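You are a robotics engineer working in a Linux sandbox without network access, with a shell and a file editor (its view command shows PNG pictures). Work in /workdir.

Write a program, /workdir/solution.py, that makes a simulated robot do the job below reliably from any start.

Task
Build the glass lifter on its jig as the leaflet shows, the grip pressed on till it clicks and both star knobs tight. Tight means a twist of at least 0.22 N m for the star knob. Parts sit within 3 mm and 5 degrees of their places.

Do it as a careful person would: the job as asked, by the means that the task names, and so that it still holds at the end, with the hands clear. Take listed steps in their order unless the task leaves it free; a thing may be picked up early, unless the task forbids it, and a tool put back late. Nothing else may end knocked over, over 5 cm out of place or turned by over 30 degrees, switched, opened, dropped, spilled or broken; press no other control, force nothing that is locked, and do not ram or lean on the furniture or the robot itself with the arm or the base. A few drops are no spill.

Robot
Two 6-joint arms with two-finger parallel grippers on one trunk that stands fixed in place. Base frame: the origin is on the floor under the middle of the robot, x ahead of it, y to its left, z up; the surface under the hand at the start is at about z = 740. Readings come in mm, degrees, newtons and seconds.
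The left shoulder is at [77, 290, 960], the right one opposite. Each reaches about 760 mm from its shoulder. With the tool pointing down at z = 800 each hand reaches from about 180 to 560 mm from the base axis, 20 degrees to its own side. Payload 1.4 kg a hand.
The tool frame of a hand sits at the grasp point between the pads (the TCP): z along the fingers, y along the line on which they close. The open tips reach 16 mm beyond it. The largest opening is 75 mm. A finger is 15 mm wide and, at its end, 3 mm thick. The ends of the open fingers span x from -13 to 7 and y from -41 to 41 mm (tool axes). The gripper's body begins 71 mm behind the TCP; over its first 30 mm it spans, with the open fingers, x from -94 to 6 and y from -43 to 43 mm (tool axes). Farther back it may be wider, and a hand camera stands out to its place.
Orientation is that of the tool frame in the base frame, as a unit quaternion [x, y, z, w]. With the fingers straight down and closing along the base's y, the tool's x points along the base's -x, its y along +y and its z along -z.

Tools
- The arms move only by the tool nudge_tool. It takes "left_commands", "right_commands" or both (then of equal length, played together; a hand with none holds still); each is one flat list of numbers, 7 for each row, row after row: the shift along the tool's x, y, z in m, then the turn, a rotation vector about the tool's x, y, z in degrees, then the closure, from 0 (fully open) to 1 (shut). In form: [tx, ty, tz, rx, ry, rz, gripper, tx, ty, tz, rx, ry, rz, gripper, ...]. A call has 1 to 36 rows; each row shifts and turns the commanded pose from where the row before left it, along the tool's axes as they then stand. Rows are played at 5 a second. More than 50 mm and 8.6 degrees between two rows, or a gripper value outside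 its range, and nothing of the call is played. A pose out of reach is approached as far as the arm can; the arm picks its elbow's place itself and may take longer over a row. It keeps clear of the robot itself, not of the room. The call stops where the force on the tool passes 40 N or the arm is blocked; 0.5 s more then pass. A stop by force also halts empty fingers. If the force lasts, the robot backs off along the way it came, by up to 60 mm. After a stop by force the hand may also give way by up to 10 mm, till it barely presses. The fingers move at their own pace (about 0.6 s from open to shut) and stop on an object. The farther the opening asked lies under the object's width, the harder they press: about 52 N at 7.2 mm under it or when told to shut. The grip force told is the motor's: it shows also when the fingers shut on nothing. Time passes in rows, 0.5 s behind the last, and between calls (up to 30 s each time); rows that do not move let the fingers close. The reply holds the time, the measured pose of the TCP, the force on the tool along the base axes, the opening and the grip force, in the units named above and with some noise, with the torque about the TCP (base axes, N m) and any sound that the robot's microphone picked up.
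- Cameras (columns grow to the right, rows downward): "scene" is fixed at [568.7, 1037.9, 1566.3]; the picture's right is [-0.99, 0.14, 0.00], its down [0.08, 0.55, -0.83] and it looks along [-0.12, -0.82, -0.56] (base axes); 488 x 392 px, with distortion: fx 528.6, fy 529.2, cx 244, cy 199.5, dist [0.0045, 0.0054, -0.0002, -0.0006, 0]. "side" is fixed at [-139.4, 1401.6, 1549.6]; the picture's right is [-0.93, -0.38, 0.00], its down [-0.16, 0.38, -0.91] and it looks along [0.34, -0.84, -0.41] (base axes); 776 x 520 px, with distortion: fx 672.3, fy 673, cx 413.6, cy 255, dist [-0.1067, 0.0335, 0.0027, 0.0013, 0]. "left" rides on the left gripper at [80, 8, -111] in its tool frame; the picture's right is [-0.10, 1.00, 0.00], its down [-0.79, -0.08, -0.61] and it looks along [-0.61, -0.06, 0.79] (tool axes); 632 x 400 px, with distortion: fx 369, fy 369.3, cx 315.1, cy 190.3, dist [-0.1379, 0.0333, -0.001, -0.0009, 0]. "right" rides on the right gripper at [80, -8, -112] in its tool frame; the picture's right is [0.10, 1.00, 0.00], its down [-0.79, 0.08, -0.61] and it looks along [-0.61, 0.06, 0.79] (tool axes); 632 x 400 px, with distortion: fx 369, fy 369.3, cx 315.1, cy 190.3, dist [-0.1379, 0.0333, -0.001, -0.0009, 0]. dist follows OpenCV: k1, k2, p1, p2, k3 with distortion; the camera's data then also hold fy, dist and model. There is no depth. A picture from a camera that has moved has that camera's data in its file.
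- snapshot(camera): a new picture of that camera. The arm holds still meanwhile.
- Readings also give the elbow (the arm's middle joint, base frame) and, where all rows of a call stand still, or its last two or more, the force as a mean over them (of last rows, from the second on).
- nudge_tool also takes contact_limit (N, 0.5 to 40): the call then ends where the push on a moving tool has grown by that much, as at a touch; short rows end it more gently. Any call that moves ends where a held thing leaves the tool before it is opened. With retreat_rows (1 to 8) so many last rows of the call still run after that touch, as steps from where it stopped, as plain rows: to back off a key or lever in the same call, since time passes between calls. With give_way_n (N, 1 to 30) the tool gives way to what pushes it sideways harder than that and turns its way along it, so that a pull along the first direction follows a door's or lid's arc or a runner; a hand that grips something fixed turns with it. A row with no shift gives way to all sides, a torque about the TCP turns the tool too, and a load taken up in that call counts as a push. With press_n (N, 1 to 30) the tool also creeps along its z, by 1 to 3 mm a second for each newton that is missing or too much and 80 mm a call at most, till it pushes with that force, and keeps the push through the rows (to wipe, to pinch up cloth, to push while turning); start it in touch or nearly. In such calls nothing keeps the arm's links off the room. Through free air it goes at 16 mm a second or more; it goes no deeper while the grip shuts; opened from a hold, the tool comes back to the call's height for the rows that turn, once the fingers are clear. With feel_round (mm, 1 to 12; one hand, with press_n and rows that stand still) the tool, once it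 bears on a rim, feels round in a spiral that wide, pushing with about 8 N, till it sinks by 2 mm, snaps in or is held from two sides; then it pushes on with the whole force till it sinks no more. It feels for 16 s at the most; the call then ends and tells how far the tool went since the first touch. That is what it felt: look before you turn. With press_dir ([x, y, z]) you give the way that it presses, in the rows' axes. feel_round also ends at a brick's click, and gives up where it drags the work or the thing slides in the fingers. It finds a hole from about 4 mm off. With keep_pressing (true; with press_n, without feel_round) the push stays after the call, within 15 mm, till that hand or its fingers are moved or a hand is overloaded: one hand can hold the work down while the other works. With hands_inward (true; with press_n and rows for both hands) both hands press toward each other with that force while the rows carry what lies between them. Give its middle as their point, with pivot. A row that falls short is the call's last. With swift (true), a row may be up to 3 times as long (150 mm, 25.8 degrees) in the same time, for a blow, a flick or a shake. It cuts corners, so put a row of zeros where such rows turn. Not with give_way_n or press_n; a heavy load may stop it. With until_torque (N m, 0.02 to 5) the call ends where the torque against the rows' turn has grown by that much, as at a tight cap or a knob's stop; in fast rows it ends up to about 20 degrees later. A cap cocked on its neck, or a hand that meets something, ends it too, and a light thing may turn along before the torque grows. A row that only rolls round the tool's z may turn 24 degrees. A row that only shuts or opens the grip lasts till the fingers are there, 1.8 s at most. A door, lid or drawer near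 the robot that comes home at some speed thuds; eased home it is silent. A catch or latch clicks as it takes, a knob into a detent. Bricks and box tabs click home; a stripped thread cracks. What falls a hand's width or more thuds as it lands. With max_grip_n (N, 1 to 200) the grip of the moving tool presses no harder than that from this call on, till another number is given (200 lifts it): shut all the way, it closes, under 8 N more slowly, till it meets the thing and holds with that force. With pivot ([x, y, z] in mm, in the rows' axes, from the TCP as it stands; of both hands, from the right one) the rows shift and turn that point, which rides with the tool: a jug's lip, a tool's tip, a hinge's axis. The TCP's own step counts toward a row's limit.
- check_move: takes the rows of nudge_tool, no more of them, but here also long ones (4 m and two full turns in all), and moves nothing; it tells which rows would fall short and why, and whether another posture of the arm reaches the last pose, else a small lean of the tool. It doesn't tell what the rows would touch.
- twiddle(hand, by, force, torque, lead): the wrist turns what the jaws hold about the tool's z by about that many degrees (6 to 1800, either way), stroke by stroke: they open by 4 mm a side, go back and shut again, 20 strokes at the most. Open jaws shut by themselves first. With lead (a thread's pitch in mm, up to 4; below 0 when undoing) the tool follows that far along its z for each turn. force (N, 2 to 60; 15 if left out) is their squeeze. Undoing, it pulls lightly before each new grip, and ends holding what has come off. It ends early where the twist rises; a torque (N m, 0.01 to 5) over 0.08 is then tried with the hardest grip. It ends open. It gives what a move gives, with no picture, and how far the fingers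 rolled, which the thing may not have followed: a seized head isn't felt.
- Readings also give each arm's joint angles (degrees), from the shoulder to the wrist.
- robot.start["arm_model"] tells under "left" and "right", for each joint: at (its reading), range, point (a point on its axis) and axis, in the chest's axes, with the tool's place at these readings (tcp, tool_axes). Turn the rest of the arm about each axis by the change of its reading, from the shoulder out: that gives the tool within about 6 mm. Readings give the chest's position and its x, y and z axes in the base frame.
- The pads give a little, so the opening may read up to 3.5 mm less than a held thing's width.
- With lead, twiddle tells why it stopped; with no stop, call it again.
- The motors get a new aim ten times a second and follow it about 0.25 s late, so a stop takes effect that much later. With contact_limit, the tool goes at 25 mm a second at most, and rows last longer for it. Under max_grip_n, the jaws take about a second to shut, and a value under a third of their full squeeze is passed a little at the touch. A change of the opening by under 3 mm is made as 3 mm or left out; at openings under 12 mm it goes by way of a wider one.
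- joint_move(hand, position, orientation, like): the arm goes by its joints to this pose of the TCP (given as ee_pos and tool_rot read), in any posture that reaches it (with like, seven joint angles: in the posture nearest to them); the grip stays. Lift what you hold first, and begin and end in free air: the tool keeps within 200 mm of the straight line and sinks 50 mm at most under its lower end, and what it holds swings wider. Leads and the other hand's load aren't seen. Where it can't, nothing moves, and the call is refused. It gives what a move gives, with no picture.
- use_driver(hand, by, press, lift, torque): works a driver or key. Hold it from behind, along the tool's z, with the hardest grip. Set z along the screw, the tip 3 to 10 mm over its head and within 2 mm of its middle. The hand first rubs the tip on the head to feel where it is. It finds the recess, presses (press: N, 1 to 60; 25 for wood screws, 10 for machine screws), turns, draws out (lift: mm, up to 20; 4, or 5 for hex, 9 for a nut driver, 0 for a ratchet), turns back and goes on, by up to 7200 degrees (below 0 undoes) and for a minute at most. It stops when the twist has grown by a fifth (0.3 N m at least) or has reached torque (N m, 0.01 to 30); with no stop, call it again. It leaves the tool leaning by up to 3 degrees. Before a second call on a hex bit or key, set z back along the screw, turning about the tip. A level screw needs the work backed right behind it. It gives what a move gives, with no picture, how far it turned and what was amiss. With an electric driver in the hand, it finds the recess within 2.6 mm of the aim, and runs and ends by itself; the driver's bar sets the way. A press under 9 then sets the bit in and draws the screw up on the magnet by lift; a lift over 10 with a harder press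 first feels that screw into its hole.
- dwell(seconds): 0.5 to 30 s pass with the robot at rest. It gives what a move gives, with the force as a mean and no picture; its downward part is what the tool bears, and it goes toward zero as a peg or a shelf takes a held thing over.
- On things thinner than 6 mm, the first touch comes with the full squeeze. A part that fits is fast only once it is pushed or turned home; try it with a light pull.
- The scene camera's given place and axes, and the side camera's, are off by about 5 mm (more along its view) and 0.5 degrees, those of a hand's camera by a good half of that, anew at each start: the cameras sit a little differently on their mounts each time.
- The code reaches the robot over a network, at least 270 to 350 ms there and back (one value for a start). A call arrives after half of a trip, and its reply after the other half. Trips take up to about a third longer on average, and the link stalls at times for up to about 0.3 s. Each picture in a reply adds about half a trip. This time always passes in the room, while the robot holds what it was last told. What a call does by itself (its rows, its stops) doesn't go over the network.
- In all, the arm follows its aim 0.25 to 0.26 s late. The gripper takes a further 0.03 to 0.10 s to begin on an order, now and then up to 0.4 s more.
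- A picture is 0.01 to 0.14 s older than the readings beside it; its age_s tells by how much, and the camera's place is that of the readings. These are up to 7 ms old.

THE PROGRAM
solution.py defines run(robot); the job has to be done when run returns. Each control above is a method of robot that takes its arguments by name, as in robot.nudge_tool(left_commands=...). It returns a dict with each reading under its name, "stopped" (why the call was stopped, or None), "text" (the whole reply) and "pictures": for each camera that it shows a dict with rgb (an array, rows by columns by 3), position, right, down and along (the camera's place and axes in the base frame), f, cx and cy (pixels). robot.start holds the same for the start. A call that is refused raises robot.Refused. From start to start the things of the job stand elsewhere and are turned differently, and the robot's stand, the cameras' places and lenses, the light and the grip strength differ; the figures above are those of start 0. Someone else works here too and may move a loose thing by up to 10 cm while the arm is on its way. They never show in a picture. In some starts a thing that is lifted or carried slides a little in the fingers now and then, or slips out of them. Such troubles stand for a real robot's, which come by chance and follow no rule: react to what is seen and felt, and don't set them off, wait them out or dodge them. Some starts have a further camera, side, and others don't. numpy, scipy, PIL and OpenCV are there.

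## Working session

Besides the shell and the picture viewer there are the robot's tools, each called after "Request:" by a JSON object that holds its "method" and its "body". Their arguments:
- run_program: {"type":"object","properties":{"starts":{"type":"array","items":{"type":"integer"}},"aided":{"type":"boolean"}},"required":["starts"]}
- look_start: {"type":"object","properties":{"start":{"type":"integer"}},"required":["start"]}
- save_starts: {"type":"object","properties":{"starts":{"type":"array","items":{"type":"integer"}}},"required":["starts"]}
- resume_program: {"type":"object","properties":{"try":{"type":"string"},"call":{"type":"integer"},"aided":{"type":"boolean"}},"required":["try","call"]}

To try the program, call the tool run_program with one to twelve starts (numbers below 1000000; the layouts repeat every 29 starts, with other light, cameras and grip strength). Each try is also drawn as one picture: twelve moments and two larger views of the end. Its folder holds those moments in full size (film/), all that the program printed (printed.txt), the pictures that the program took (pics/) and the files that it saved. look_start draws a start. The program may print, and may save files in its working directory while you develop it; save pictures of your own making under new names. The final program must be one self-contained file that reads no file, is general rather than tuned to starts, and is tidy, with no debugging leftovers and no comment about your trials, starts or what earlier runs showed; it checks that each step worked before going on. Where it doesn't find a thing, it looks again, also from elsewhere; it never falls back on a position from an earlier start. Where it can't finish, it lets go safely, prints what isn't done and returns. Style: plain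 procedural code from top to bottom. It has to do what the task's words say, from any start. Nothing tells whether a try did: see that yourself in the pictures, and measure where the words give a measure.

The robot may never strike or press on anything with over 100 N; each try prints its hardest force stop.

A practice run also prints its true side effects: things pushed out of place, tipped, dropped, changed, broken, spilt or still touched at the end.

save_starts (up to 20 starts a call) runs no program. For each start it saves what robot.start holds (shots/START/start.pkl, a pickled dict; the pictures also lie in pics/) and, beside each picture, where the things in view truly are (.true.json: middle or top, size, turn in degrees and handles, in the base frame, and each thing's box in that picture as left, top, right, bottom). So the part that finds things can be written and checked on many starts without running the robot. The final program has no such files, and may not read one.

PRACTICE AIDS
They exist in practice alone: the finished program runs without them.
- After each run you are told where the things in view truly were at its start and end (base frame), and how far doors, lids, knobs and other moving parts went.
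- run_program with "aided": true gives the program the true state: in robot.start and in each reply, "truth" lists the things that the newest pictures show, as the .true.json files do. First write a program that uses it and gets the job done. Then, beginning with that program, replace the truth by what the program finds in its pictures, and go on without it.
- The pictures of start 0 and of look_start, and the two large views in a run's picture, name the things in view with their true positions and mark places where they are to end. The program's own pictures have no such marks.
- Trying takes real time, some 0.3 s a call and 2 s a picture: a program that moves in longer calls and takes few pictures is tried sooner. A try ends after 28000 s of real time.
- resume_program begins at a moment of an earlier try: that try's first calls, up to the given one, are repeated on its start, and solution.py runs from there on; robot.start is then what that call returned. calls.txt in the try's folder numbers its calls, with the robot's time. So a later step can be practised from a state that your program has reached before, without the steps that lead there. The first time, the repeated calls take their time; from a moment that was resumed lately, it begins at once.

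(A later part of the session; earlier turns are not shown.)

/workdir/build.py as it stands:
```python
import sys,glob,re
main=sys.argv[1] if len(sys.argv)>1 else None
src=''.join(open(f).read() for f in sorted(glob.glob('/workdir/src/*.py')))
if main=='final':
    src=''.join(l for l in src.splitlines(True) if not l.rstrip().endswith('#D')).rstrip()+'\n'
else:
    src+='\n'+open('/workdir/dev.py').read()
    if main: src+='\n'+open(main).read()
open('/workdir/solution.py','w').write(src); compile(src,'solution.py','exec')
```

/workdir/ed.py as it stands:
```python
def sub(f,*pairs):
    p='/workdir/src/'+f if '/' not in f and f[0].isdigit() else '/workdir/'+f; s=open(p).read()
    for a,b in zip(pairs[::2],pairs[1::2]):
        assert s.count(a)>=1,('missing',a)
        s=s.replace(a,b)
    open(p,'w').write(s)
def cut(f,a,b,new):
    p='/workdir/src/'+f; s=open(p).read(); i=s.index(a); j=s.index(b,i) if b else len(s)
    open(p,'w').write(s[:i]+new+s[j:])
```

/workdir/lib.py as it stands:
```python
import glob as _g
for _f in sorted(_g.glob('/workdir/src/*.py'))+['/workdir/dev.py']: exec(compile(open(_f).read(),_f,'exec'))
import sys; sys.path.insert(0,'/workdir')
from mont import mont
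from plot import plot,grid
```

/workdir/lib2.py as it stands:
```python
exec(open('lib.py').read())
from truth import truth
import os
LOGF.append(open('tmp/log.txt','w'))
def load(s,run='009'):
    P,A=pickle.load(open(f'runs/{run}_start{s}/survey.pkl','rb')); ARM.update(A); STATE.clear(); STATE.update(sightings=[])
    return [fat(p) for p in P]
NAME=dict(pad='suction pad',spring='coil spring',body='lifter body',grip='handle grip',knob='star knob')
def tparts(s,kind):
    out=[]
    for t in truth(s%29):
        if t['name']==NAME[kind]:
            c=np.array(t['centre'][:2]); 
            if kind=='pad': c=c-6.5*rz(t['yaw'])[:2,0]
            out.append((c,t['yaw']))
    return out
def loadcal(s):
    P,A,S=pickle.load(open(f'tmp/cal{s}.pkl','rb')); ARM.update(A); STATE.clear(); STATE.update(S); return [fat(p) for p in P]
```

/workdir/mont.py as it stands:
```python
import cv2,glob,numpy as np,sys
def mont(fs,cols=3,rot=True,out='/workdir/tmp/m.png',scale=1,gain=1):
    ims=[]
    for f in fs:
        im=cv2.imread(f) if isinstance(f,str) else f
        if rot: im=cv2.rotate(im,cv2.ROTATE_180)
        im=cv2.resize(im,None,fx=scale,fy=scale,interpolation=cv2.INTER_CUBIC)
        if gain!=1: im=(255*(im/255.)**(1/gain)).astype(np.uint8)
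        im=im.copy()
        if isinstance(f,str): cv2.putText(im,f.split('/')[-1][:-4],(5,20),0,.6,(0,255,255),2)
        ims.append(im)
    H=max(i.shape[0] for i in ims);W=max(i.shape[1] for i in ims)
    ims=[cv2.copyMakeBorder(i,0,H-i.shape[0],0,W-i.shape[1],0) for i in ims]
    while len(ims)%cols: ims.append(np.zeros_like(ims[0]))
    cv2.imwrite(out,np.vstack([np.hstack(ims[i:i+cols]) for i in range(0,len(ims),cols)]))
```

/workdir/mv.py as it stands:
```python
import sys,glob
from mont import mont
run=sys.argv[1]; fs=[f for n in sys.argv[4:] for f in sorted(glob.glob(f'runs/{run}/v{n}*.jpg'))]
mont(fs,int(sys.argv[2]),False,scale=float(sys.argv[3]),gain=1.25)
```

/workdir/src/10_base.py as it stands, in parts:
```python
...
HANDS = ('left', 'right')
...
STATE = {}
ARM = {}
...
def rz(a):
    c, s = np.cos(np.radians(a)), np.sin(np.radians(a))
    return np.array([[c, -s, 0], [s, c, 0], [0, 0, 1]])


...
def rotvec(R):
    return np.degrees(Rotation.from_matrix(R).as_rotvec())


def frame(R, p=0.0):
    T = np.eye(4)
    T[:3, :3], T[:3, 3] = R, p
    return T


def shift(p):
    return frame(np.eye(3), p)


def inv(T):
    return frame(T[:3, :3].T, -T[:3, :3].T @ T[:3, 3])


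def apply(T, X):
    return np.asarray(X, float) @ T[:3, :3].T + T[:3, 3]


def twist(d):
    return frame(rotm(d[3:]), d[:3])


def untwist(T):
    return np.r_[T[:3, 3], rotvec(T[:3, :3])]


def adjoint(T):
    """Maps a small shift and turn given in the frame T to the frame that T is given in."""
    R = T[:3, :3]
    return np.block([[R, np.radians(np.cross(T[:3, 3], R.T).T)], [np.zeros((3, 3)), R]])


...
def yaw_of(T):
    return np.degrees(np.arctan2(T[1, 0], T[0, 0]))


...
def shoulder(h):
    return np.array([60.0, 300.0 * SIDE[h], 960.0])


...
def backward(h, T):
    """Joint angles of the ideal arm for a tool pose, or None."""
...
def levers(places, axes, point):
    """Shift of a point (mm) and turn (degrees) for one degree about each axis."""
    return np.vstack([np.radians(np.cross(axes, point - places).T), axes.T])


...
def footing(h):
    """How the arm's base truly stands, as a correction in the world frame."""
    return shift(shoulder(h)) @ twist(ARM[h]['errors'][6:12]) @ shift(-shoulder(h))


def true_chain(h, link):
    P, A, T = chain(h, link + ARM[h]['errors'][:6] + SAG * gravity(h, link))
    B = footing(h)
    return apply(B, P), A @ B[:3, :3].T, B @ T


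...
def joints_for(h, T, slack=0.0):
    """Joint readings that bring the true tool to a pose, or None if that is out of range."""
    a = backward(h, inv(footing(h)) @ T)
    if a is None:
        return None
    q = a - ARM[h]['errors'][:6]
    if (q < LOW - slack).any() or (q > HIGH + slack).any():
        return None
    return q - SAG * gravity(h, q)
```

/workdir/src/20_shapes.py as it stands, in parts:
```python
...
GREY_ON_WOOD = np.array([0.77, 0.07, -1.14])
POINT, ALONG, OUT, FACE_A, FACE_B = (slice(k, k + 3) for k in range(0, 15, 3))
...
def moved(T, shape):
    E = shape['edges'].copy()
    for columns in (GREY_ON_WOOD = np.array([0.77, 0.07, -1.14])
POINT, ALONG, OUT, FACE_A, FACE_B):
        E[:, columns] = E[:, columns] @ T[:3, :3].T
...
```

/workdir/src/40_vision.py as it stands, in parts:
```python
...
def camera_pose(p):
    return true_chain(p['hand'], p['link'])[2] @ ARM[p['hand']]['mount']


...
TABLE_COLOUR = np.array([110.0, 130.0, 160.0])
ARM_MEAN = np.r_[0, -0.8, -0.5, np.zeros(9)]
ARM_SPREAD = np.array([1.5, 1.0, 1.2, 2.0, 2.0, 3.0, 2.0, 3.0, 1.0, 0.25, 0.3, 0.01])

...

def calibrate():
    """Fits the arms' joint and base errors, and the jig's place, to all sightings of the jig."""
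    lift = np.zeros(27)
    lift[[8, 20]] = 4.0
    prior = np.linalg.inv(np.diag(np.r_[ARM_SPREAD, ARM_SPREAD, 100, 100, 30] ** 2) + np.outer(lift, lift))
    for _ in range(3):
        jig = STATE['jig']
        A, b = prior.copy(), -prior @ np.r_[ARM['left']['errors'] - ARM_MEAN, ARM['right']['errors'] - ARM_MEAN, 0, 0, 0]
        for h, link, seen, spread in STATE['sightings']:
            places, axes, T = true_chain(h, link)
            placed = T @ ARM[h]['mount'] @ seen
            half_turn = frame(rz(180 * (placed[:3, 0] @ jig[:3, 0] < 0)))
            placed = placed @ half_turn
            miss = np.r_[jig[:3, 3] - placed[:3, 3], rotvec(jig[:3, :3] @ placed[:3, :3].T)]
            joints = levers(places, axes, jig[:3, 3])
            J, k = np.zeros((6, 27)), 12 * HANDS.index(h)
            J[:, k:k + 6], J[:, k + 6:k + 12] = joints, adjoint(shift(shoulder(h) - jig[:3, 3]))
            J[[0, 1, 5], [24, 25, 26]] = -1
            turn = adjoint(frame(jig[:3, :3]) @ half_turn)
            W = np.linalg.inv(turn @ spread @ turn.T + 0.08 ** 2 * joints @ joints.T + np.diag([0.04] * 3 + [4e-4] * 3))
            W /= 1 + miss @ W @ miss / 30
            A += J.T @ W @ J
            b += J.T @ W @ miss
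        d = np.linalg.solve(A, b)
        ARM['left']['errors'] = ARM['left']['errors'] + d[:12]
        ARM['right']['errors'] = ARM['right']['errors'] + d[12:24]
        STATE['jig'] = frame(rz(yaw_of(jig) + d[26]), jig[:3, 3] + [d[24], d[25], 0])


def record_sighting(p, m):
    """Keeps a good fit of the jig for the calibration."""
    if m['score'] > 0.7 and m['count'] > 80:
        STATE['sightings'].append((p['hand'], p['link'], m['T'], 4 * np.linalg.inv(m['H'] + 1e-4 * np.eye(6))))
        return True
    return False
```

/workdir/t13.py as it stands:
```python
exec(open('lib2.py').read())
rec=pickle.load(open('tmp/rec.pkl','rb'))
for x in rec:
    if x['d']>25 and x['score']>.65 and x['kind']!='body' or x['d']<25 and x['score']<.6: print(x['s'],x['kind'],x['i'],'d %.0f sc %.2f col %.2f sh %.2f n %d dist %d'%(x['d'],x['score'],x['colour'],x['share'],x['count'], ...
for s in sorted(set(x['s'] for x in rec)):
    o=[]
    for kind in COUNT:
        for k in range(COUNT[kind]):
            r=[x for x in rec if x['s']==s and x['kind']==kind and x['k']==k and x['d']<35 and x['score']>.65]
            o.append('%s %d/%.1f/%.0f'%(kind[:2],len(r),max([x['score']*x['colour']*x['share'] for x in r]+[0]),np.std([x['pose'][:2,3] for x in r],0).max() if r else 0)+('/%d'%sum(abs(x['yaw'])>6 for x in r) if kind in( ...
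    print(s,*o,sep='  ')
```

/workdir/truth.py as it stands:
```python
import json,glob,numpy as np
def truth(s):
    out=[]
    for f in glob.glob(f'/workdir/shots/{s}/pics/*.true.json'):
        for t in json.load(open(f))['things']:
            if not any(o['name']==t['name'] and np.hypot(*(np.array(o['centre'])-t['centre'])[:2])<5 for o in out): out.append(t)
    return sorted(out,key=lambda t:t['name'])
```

```bash
cd /workdir && python - <<'E'
from ed import *
sub('20_shapes.py',"(GREY_ON_WOOD = np.array([0.77, 0.07, -1.14])\nPOINT, ALONG,","(POINT, ALONG,")
s=open('ed.py').read().replace("assert s.count(a)>=1,('missing',a)","assert s.count(a)==1,(s.count(a),a)"); open('ed.py','w').write(s)
E
python t12.py 0 2 9 16 && python t13.py; python build.py m_a.py && echo BUILT
```

```text
0 23.0; 2 19.4; 9 19.9; 16 19.1; 0 spring 5 d 11 sc 0.58 col 1.09 sh 1.00 n 53 dist 525 [ 583. -125.  740.]
0 spring 7 d 10 sc 0.54 col 1.02 sh 1.00 n 50 dist 553 [ 579. -124.  740.]
2 spring 12 d 113 sc 0.74 col 0.59 sh 0.29 n 19 dist 477 [612. -23. 740.]
2 grip 13 d 591 sc 0.67 col 0.50 sh 0.49 n 33 dist 442 [ 151. -126.  740.]
2 knob 12 d 315 sc 0.67 col 0.47 sh 1.00 n 64 dist 595 [ 822. -204.  739.]
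9 grip 0 d 18 sc 0.53 col 0.63 sh 0.65 n 35 dist 573 [ 488. -303.  740.]
9 grip 7 d 471 sc 0.83 col 0.48 sh 0.46 n 38 dist 442 [151.  32. 740.]
16 pad 2 d 28 sc 0.88 col 1.30 sh 1.00 n 167 dist 374 [396. 347. 739.]
16 pad 3 d 26 sc 0.94 col 1.35 sh 1.00 n 172 dist 370 [397. 344. 740.]
16 spring 3 d 26 sc 0.74 col 1.32 sh 1.00 n 72 dist 467 [469. 194. 740.]
16 spring 6 d 390 sc 0.67 col 0.62 sh 0.39 n 23 dist 603 [ 662. -221.  740.]
16 spring 12 d 25 sc 0.82 col 1.26 sh 1.00 n 76 dist 548 [470. 197. 740.]
16 grip 1 d 552 sc 0.69 col 0.63 sh 0.57 n 41 dist 356 [ 227. -476.  740.]
16 grip 3 d 959 sc 0.70 col 0.52 sh 0.91 n 64 dist 372 [224. 410. 739.]
16 grip 10 d 156 sc 0.68 col 0.86 sh 0.87 n 60 dist 584 [ 754. -223.  740.]
16 grip 13 d 155 sc 0.69 col 0.49 sh 0.63 n 44 dist 542 [ 752. -224.  740.]
16 knob 2 d 30 sc 0.82 col 0.88 sh 0.76 n 51 dist 444 [618. 267. 740.]
16 knob 3 d 26 sc 0.97 col 1.31 sh 1.00 n 84 dist 484 [621. 265. 740.]
16 knob 6 d 25 sc 0.94 col 1.25 sh 1.00 n 82 dist 466 [622. 265. 740.]
0  pa 6/1.2/2/0  pa 5/1.1/1/1  sp 7/1.2/2  sp 5/0.8/2  bo 6/1.0/1/0  gr 6/1.4/2/0  kn 5/1.2/1  kn 3/1.1/1
2  pa 5/0.9/3/1  pa 2/1.2/2/0  sp 9/1.3/2  sp 3/0.9/2  bo 7/0.7/1/0  gr 1/0.5/0/0  kn 5/1.1/1  kn 6/1.2/2
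9  pa 6/1.1/2/1  pa 2/1.2/2/0  sp 5/1.3/1  sp 2/0.9/4  bo 6/0.8/1/0  gr 6/1.1/4/0  kn 2/0.7/1  kn 4/1.3/3
16  pa 4/1.3/2/0  pa 5/1.1/2/1  sp 7/1.1/1  sp 3/0.8/1  bo 6/0.8/1/0  gr 2/1.0/2/0  kn 4/1.3/2  kn 3/1.2/2
BUILT
```

Request:
{"method": "run_program", "body": {"starts": [1,9], "aided": true}}

```text
start 1: the program ran to its end; ended at 292 s after 110 calls; force stops 0; side effects: lift spring0 is still touched; picture: runs/012_start1/film.png
truly, at the start (base frame, mm): suction pad middle [370.0, 319.0, 763.0], turned 58.0 degrees; coil spring middle [212.0, 264.0, 747.0], turned -41.0 degrees; suction pad middle [288.0, -269.0, 763.0], turned 2.0 degrees; coil spring middle [272.0, -393.0, 747.0], turned 162.0 degrees; lifter body middle [263.0, 14.0, 766.0], turned -99.0 degrees; handle grip middle [516.0, -210.0, 747.0], turned 118.0 degrees; star knob middle [531.0, 153.0, 749.0], turned -173.0 degrees; star knob middle [370.0, -429.0, 749.0], turned 107.0 degrees; leaflet middle [690.0, 65.0, 873.0], turned -94.0 degrees
truly, at the end (base frame, mm): suction pad middle [405.0, 96.0, 775.0], turned 90.0 degrees; coil spring middle [405.0, 89.0, 826.0], turned -85.0 degrees; suction pad middle [404.0, -156.0, 775.0], turned -90.0 degrees; coil spring middle [272.0, -393.0, 747.0], turned 162.0 degrees; lifter body middle [263.0, 14.0, 766.0], turned -99.0 degrees; handle grip middle [516.0, -210.0, 747.0], turned 118.0 degrees; star knob middle [531.0, 153.0, 749.0], turned -173.0 degrees; star knob middle [370.0, -429.0, 749.0], turned 107.0 degrees; leaflet middle [690.0, 65.0, 873.0], turned -94.0 degrees
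pad placed [-0.33  0.03  0.88 -0.27  0.04 -0.14] 0.83
pad placed [-0.4  -0.87  0.47  0.51 -0.33 -0.26] 0.83
Traceback (most recent call last):
  File "solution.py", line 1548, in run
    if take(h,t,g) and put(h,seat(kind,e)): break
                       ~~~^^^^^^^^^^^^^^^^
  File "solution.py", line 1522, in put
    goal=bring(h,place)
  File "solution.py", line 1449, in bring
    go_straight(h, raised(goal, clear), 4)
    ~~~~~~~~~~~^^^^^^^^^^^^^^^^^^^^^^^^^^^
  File "solution.py", line 521, in go_straight
    raise Failed('a pose is out of reach')
<run_path>.Failed: a pose is out of reach

start 9: the program ran to its end; ended at 470 s after 187 calls; force stops 0; side effects: none; picture: runs/012_start9/film.png
truly, at the start (base frame, mm): suction pad middle [558.0, 256.0, 763.0], turned -26.0 degrees; coil spring middle [389.0, 149.0, 747.0], turned 81.0 degrees; suction pad middle [264.0, -448.0, 763.0], turned -58.0 degrees; coil spring middle [413.0, -381.0, 747.0], turned -139.0 degrees; lifter body middle [270.0, -148.0, 766.0], turned -91.0 degrees; handle grip middle [473.0, -312.0, 747.0], turned -100.0 degrees; star knob middle [338.0, 235.0, 749.0], turned -109.0 degrees; star knob middle [506.0, -439.0, 749.0], turned -92.0 degrees; leaflet middle [611.0, -128.0, 873.0], turned -91.0 degrees
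truly, at the end (base frame, mm): suction pad middle [405.0, 47.0, 775.0], turned 90.0 degrees; coil spring middle [389.0, 149.0, 747.0], turned 81.0 degrees; suction pad middle [404.0, -207.0, 775.0], turned -90.0 degrees; coil spring middle [404.0, -202.0, 766.0], turned 132.0 degrees; lifter body middle [405.0, -80.0, 785.0], turned -90.0 degrees; handle grip middle [473.0, -312.0, 747.0], turned -100.0 degrees; star knob middle [338.0, 235.0, 749.0], turned -109.0 degrees; star knob middle [506.0, -439.0, 749.0], turned -92.0 degrees; leaflet middle [611.0, -128.0, 873.0], turned -91.0 degrees
pad placed [ 0.34  0.28  1.72  0.62  0.08 -0.2 ] 0.9
pad placed [ 0.81 -1.01  1.37  0.04 -0.14 -0.05] 0.87
spring placed [ 5.91 -1.8   7.28  0.15 -1.84 -0.  ] 0.43
body placed [-0.89  0.35 -1.17 -0.09 -0.14 -0.23] 0.84
```

```bash
cd /workdir && cut -c1-150 runs/012_start9/log.txt | sed -n '/checkpoint pad/,$p' | grep -v "follow miss\|pulse\|route" | cut -c1-4,12- | head -90; python mv.py 012_start9 3 0.47 0[89]?_take_spring 0[9]?_held 1[0-4]?_take_spring 1[0-4]?_jig 1[0-5]?_placed; ls runs/012_start9 | tr '\n' ' ' | cut -c400-
```

```text
 99 checkpoint pad
 99 plan spring 0.38 left False
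102 left take spring [ 2.19  0.83 -0.84  0.07 -0.62 -0.  ] 0.7 61
104 recheck failed spring 0.61 50
107 plan spring 0.51 left False
109 left take spring [ 0.51  1.27 -0.81 -0.15 -0.11  0.  ] 0.68 61
111 recheck failed spring 0.62 54
114 plan spring 0.51 left False
116 left take spring [ 1.31  3.57  0.54 -0.49 -0.24  0.  ] 0.65 61
118 recheck failed spring 0.55 48
121 plan spring 0.49 left False
123 left take spring [ 1.56  3.61  0.3   0.17 -0.56 -0.  ] 0.69 61
125 recheck failed spring 0.62 54
128 plan spring 0.08 right False
131 right take spring [ 1.08  0.16 -0.53 -0.15 -0.79  0.  ] 0.82 74
133 right take spring [ 2.65  0.53 -0.35 -0.28 -1.14  0.  ] 0.69 62
135 right closed 24.1 error [ 0.9   0.19 -0.06  0.09  0.18 -0.02] after [ 0.87  0.19  0.09  0.09  0.18 -0.02]
137 right held spring 24.1 [ 1.44  0.47 -1.7   0.32 -3.74  0.01] 0.68 34
137 right best turn inf
140 right held spring 24.1 [-2.33  0.96  4.5   0.99  1.36  0.07] 0.74 43
140 right jig [-1.49 -0.3  -0.08  0.4  -0.06 -0.07] 0.96 206
140 right bring 30 goal moved [ 0.9  -0.69 -4.34 -0.59 -1.3   0.02]
143 right held spring 24.1 [-1.22 -0.51  2.03  0.17 -1.69 -0.03] 0.77 42
143 right jig [-0.51 -1.19  1.19  0.33  0.07 -0.03] 0.94 199
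143 right bring 27 goal moved [ 2.27  1.45 -3.53 -0.24  1.56 -0.01]
154 right held spring 24.1 [-2.6   0.4   4.59 -0.63 -2.92 -0.11] 0.81 48
154 right jig [-1.16 -0.68  0.08  0.31  0.31  0.07] 0.93 195
154 right bring None goal moved [ 1.81 -0.67 -4.14  0.62  2.68  0.01]
154 right ready [-1.14  2.73  4.5   3.78  0.76  0.04]
155 down [ -0.05   0.84 -11.99  -0.47  -0.06   0.12]
156 push 4 [ -0.1    1.34 -11.88  -0.38  -0.05   0.15] [-0.1, -0.7, 1.4] aim-q [ 0.21  0.63  0.4   0.26 -1.27  0.  ] tau [-0.23 -0.42 -0.2   0.
157 push 8 [ 0.68  7.34 -8.56  1.42 -0.14  0.18] [0.9, -0.1, 2.0] aim-q [ 0.15  1.27  0.85  0.52 -1.38 -0.01] tau [-0.11 -0.77 -0.71 -0.18  0.1
161 right jig [-1.71 -0.21 -0.68  0.52  0.11 -0.01] 0.95 240
161 ## spring placed [ 5.91 -1.8   7.28  0.15 -1.84 -0.  ] 0.43
161 checkpoint spring
161 plan body 0.78 right False
163 right take body [ 2.64  1.1   2.22  0.16 -0.44  0.12] 0.92 178
165 right take body [ 3.07  0.33  2.97  0.03 -0.64  0.11] 0.97 195
168 right closed 21.6 error [ 0.18 -0.03  0.34 -0.16  0.44  0.05] after [ 0.18 -0.04  0.33 -0.15  0.44  0.05]
170 right held body 21.6 [-0.47  0.16  0.82  0.3  -0.09 -0.09] 0.99 61
170 right best turn 0.36
172 right held body 21.6 [-0.18  0.09  0.38 -0.1  -0.25 -0.03] 0.97 60
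172 right jig [-0.    2.23  0.18  0.02 -0.46  0.04] 1.0 61
172 right bring 27 goal moved [ 0.6   2.12 -0.53  0.08 -0.21 -0.01]
175 right held body 21.6 [ 0.1  -0.02 -0.16  0.07  0.08  0.04] 0.94 59
175 right jig [ 0.    2.66  0.61  0.03 -0.34  0.27] 1.0 56
175 right bring 24 goal moved [-0.21  0.43 -0.27 -0.08  0.04 -0.27]
180 right held body 21.6 [-0.03  0.01  0.05 -0.01 -0.02  0.  ] 0.94 59
180 right jig [ 0.    2.58  0.38  0.03 -0.32  0.11] 1.0 56
180 right bring None goal moved [ 0.01 -0.09  0.17  0.01  0.04  0.16]
180 right ready [ 0.21  0.07 -1.17 -0.14 -0.43 -0.71]
181 down [-2.52 -0.67 -4.73 -0.09  0.24  0.28]
182 push 4 [-2.63 -0.87 -4.49 -0.12  0.28  0.27] [0.1, 0.7, -1.2] aim-q [ 0.21  0.28  0.52 -0.38  0.29  0.07] tau [ 0.27  0.32  0.01 -0.22  0.2
183 push 8 [-1.18 -1.51 -0.74 -0.23 -0.2   0.28] [0.2, -0.4, -0.8] aim-q [ 0.28  0.89  1.11 -1.    0.36  0.08] tau [-0.21  0.34  0.21  0.02 -0.
187 right jig [ 2.27  1.38 -0.78  0.06 -0.18 -0.07] 0.64 130
187 ## body placed [-0.89  0.35 -1.17 -0.09 -0.14 -0.23] 0.84
187 checkpoint body
_held.jpg v092_jig.jpg v099_jig.jpg v099_placed.jpg v102_take_spring.jpg v104_recheck.jpg v104_take_spring.jpg v107_search.jpg v109_take_spring.jpg v111_recheck.jpg v111_take_spring.jpg v114_search.jpg v116_take_spring.jpg v118_recheck.jpg v118_take_spring.jpg v121_search.jpg v123_take_spring.jpg v125_recheck.jpg v125_take_spring.jpg v128_search.jpg v131_take_spring.jpg v133_take_spring.jpg v137_held.jpg v140_held.jpg v140_jig.jpg v143_held.jpg v143_jig.jpg v154_held.jpg v154_jig.jpg v161_jig.jpg v161_placed.jpg v163_take_body.jpg v165_take_body.jpg v170_held.jpg v172_held.jpg v172_jig.jpg v175_held.jpg v175_jig.jpg v180_held.jpg v180_jig.jpg v187_jig.jpg v187_placed.jpg 
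```

```bash
cd /workdir && python - <<'E'
import cv2,glob
from mont import mont
ims=[cv2.imread(f'runs/012_start9/v{n}.jpg')[290:600,310:640] for n in ('102_take_spring','104_recheck','133_take_spring','137_held','140_held','143_jig','154_jig','161_placed')]
mont(ims,4,False,gain=1.2); a=cv2.imread('tmp/m.png')
b=cv2.hconcat([cv2.resize(cv2.imread(f'runs/012_start9/v{n}.jpg'),(660,418)) for n in ('180_jig','187_placed')])
cv2.imwrite('tmp/m.png',cv2.vconcat([a,b]))
E
```

```text
(no output)
```

View /workdir/tmp/m.png

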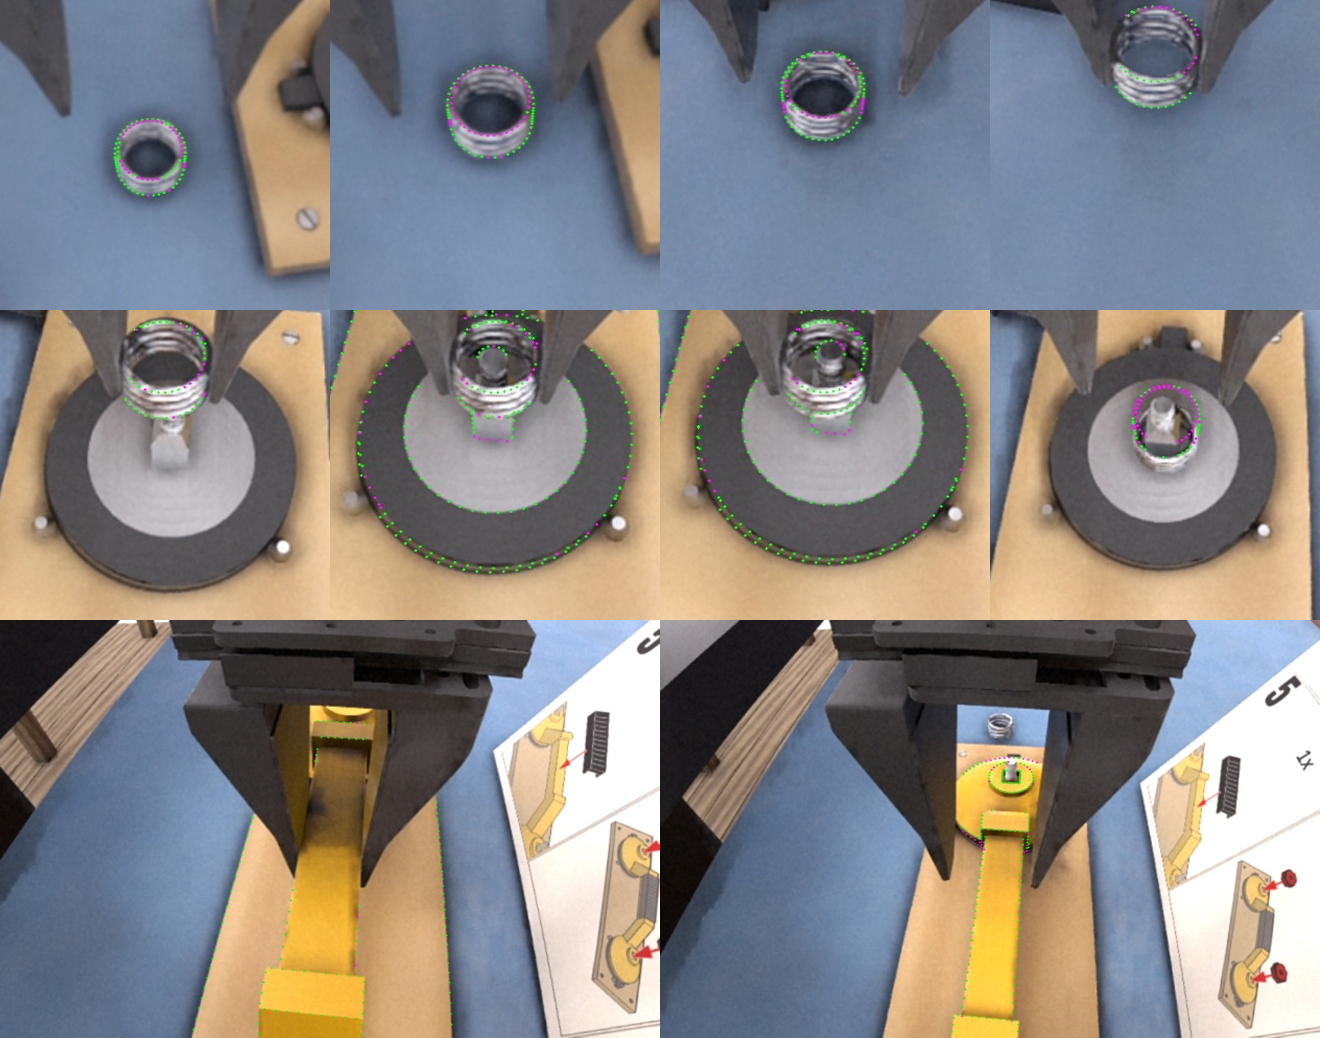

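```bash
cd /workdir && python - <<'E'
from ed import *
sub('10_base.py',"return apply(B, P), A @ B[:3, :3].T, B @ T","return apply(B, P), A @ B[:3, :3].T, B @ T @ twist(ARM[h]['errors'][12:])",
"a = backward(h, inv(footing(h)) @ T)","a = backward(h, inv(footing(h)) @ T @ inv(twist(ARM[h]['errors'][12:])))")
cut('40_vision.py','def calibrate','def record_sighting','''def calibrate():
    """Fits the errors of the arms' joints, bases and tools, and the jig's place, to all sightings of the jig."""
    n = len(ARM_SPREAD)
    lift = np.zeros(2 * n + 3)
    lift[[8, n + 8]] = 4.0
    prior = np.linalg.inv(np.diag(np.r_[ARM_SPREAD, ARM_SPREAD, 100, 100, 30] ** 2) + np.outer(lift, lift))
    for _ in range(3):
        jig = STATE['jig']
        A, b = prior.copy(), -prior @ np.r_[ARM['left']['errors'] - ARM_MEAN, ARM['right']['errors'] - ARM_MEAN, 0, 0, 0]
        for h, link, seen, spread in STATE['sightings']:
            places, axes, T = true_chain(h, link)
            placed = T @ ARM[h]['mount'] @ seen
            half_turn = frame(rz(180 * (placed[:3, 0] @ jig[:3, 0] < 0)))
            placed = placed @ half_turn
            miss = np.r_[jig[:3, 3] - placed[:3, 3], rotvec(jig[:3, :3] @ placed[:3, :3].T)]
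            joints, about_jig = levers(places, axes, jig[:3, 3]), shift(-jig[:3, 3])
            J, k = np.zeros((6, 2 * n + 3)), n * HANDS.index(h)
            J[:, k:k + n] = np.c_[joints, adjoint(about_jig @ shift(shoulder(h))), adjoint(about_jig @ T)]
            J[[0, 1, 5], [-3, -2, -1]] = -1
            turn = adjoint(frame(jig[:3, :3]) @ half_turn)
            W = np.linalg.inv(turn @ spread @ turn.T + 0.08 ** 2 * joints @ joints.T + np.diag([0.04] * 3 + [4e-4] * 3))
            W /= 1 + miss @ W @ miss / 30
            A += J.T @ W @ J
            b += J.T @ W @ miss
        d = np.linalg.solve(A, b)
        ARM['left']['errors'] = ARM['left']['errors'] + d[:n]
        ARM['right']['errors'] = ARM['right']['errors'] + d[n:2 * n]
        STATE['jig'] = frame(rz(yaw_of(jig) + d[-1]), jig[:3, 3] + [d[-3], d[-2], 0])


''')
sub('40_vision.py',"np.r_[0, -0.8, -0.5, np.zeros(9)]","np.r_[0, -0.8, -0.5, np.zeros(15)]","1.0, 0.25, 0.3, 0.01])","1.0, 0.25, 0.3, 0.01, 2.0, 2.0, 2.0, 0.3, 0.3, 0.01])")
E
cat > t18.py <<'E'
exec(open('lib2.py').read())
base=ARM_SPREAD.copy()
for name,tool in (('none',[.01]*6),('shift',[2,2,2,.01,.01,.01]),('both',[2,2,2,.3,.3,.01]),('wide',[4,4,4,.6,.6,.01])):
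    ARM_SPREAD=np.r_[base[:12],tool]; R=[];E_=[]
    for s in (0,1,2,3,6,7,9,12,14,16,17,18):
        P,A,S=pickle.load(open(f'tmp/cal{s}.pkl','rb')); ARM.update(A); STATE.update(S)
        for h in HANDS: ARM[h]['errors']=np.r_[ARM[h]['errors'],np.zeros(6)]
        calibrate(); E_+=[ARM[h]['errors'] for h in HANDS]
        R+=[untwist(inv(STATE['jig'])@true_chain(h,l)[2]@ARM[h]['mount']@seen) for h,l,seen,sp in STATE['sightings']]
    print(name,np.sqrt(np.mean(np.square(R),0)),'tool mean',np.mean(E_,0)[12:17],'sd',np.std(E_,0)[12:17])
    for s in (1,9):
        S,A=pickle.load(open(f'runs/012_start{s}/cp_survey.pkl','rb')); ARM.update(A); STATE.update(S)
        for h in HANDS: ARM[h]['errors']=np.r_[ARM[h]['errors'],np.zeros(6)]
        calibrate(); R=[]
        for k in pickle.load(open(f'runs/012_start{s}/kept.pkl','rb')):
            if k['name']=='jig':
                p=k['p']; T=camera_pose(p)@k['T'][0]; x=apply(inv(STATE['jig']),true_chain(p['hand'],p['link'])[2][:3,3])*[1,1,0]
                R.append(apply(inv(STATE['jig'])@T,x)-x)
        print('    close',s,np.mean(R,0),np.sqrt(np.mean(np.square(R),0)))
E
python t18.py
```

```text
none [1.02 0.98 0.94 0.28 0.2  0.17] tool mean [0. 0. 0. 0. 0.] sd [0. 0. 0. 0. 0.]
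    close 1 [ 0.27 -0.52  0.57] [1.26 0.75 0.73]
    close 9 [-0.47  0.34  0.32] [1.04 1.27 0.85]
shift [1.02 0.89 0.93 0.28 0.2  0.17] tool mean [-0.03  0.33  0.52  0.    0.  ] sd [0.52 0.34 0.31 0.   0.  ]
    close 1 [-0.05 -0.4   0.36] [1.26 0.73 0.61]
    close 9 [-0.79  0.35  0.02] [1.65 1.55 0.85]
both [1.03 0.85 0.73 0.28 0.17 0.17] tool mean [-0.21  0.43  0.49  0.04  0.04] sd [0.41 0.34 0.3  0.14 0.07]
    close 1 [-0.08 -0.51  0.28] [1.27 0.77 0.58]
    close 9 [-0.78  0.46 -0.01] [1.65 1.62 0.8 ]
wide [1.04 0.82 0.67 0.28 0.17 0.17] tool mean [-0.27  0.56  1.26  0.07  0.05] sd [0.51 0.4  0.81 0.19 0.11]
    close 1 [-0.17 -0.6   0.25] [1.3  0.82 0.6 ]
    close 9 [-0.84  0.51 -0.05] [1.82 1.81 0.76]
```

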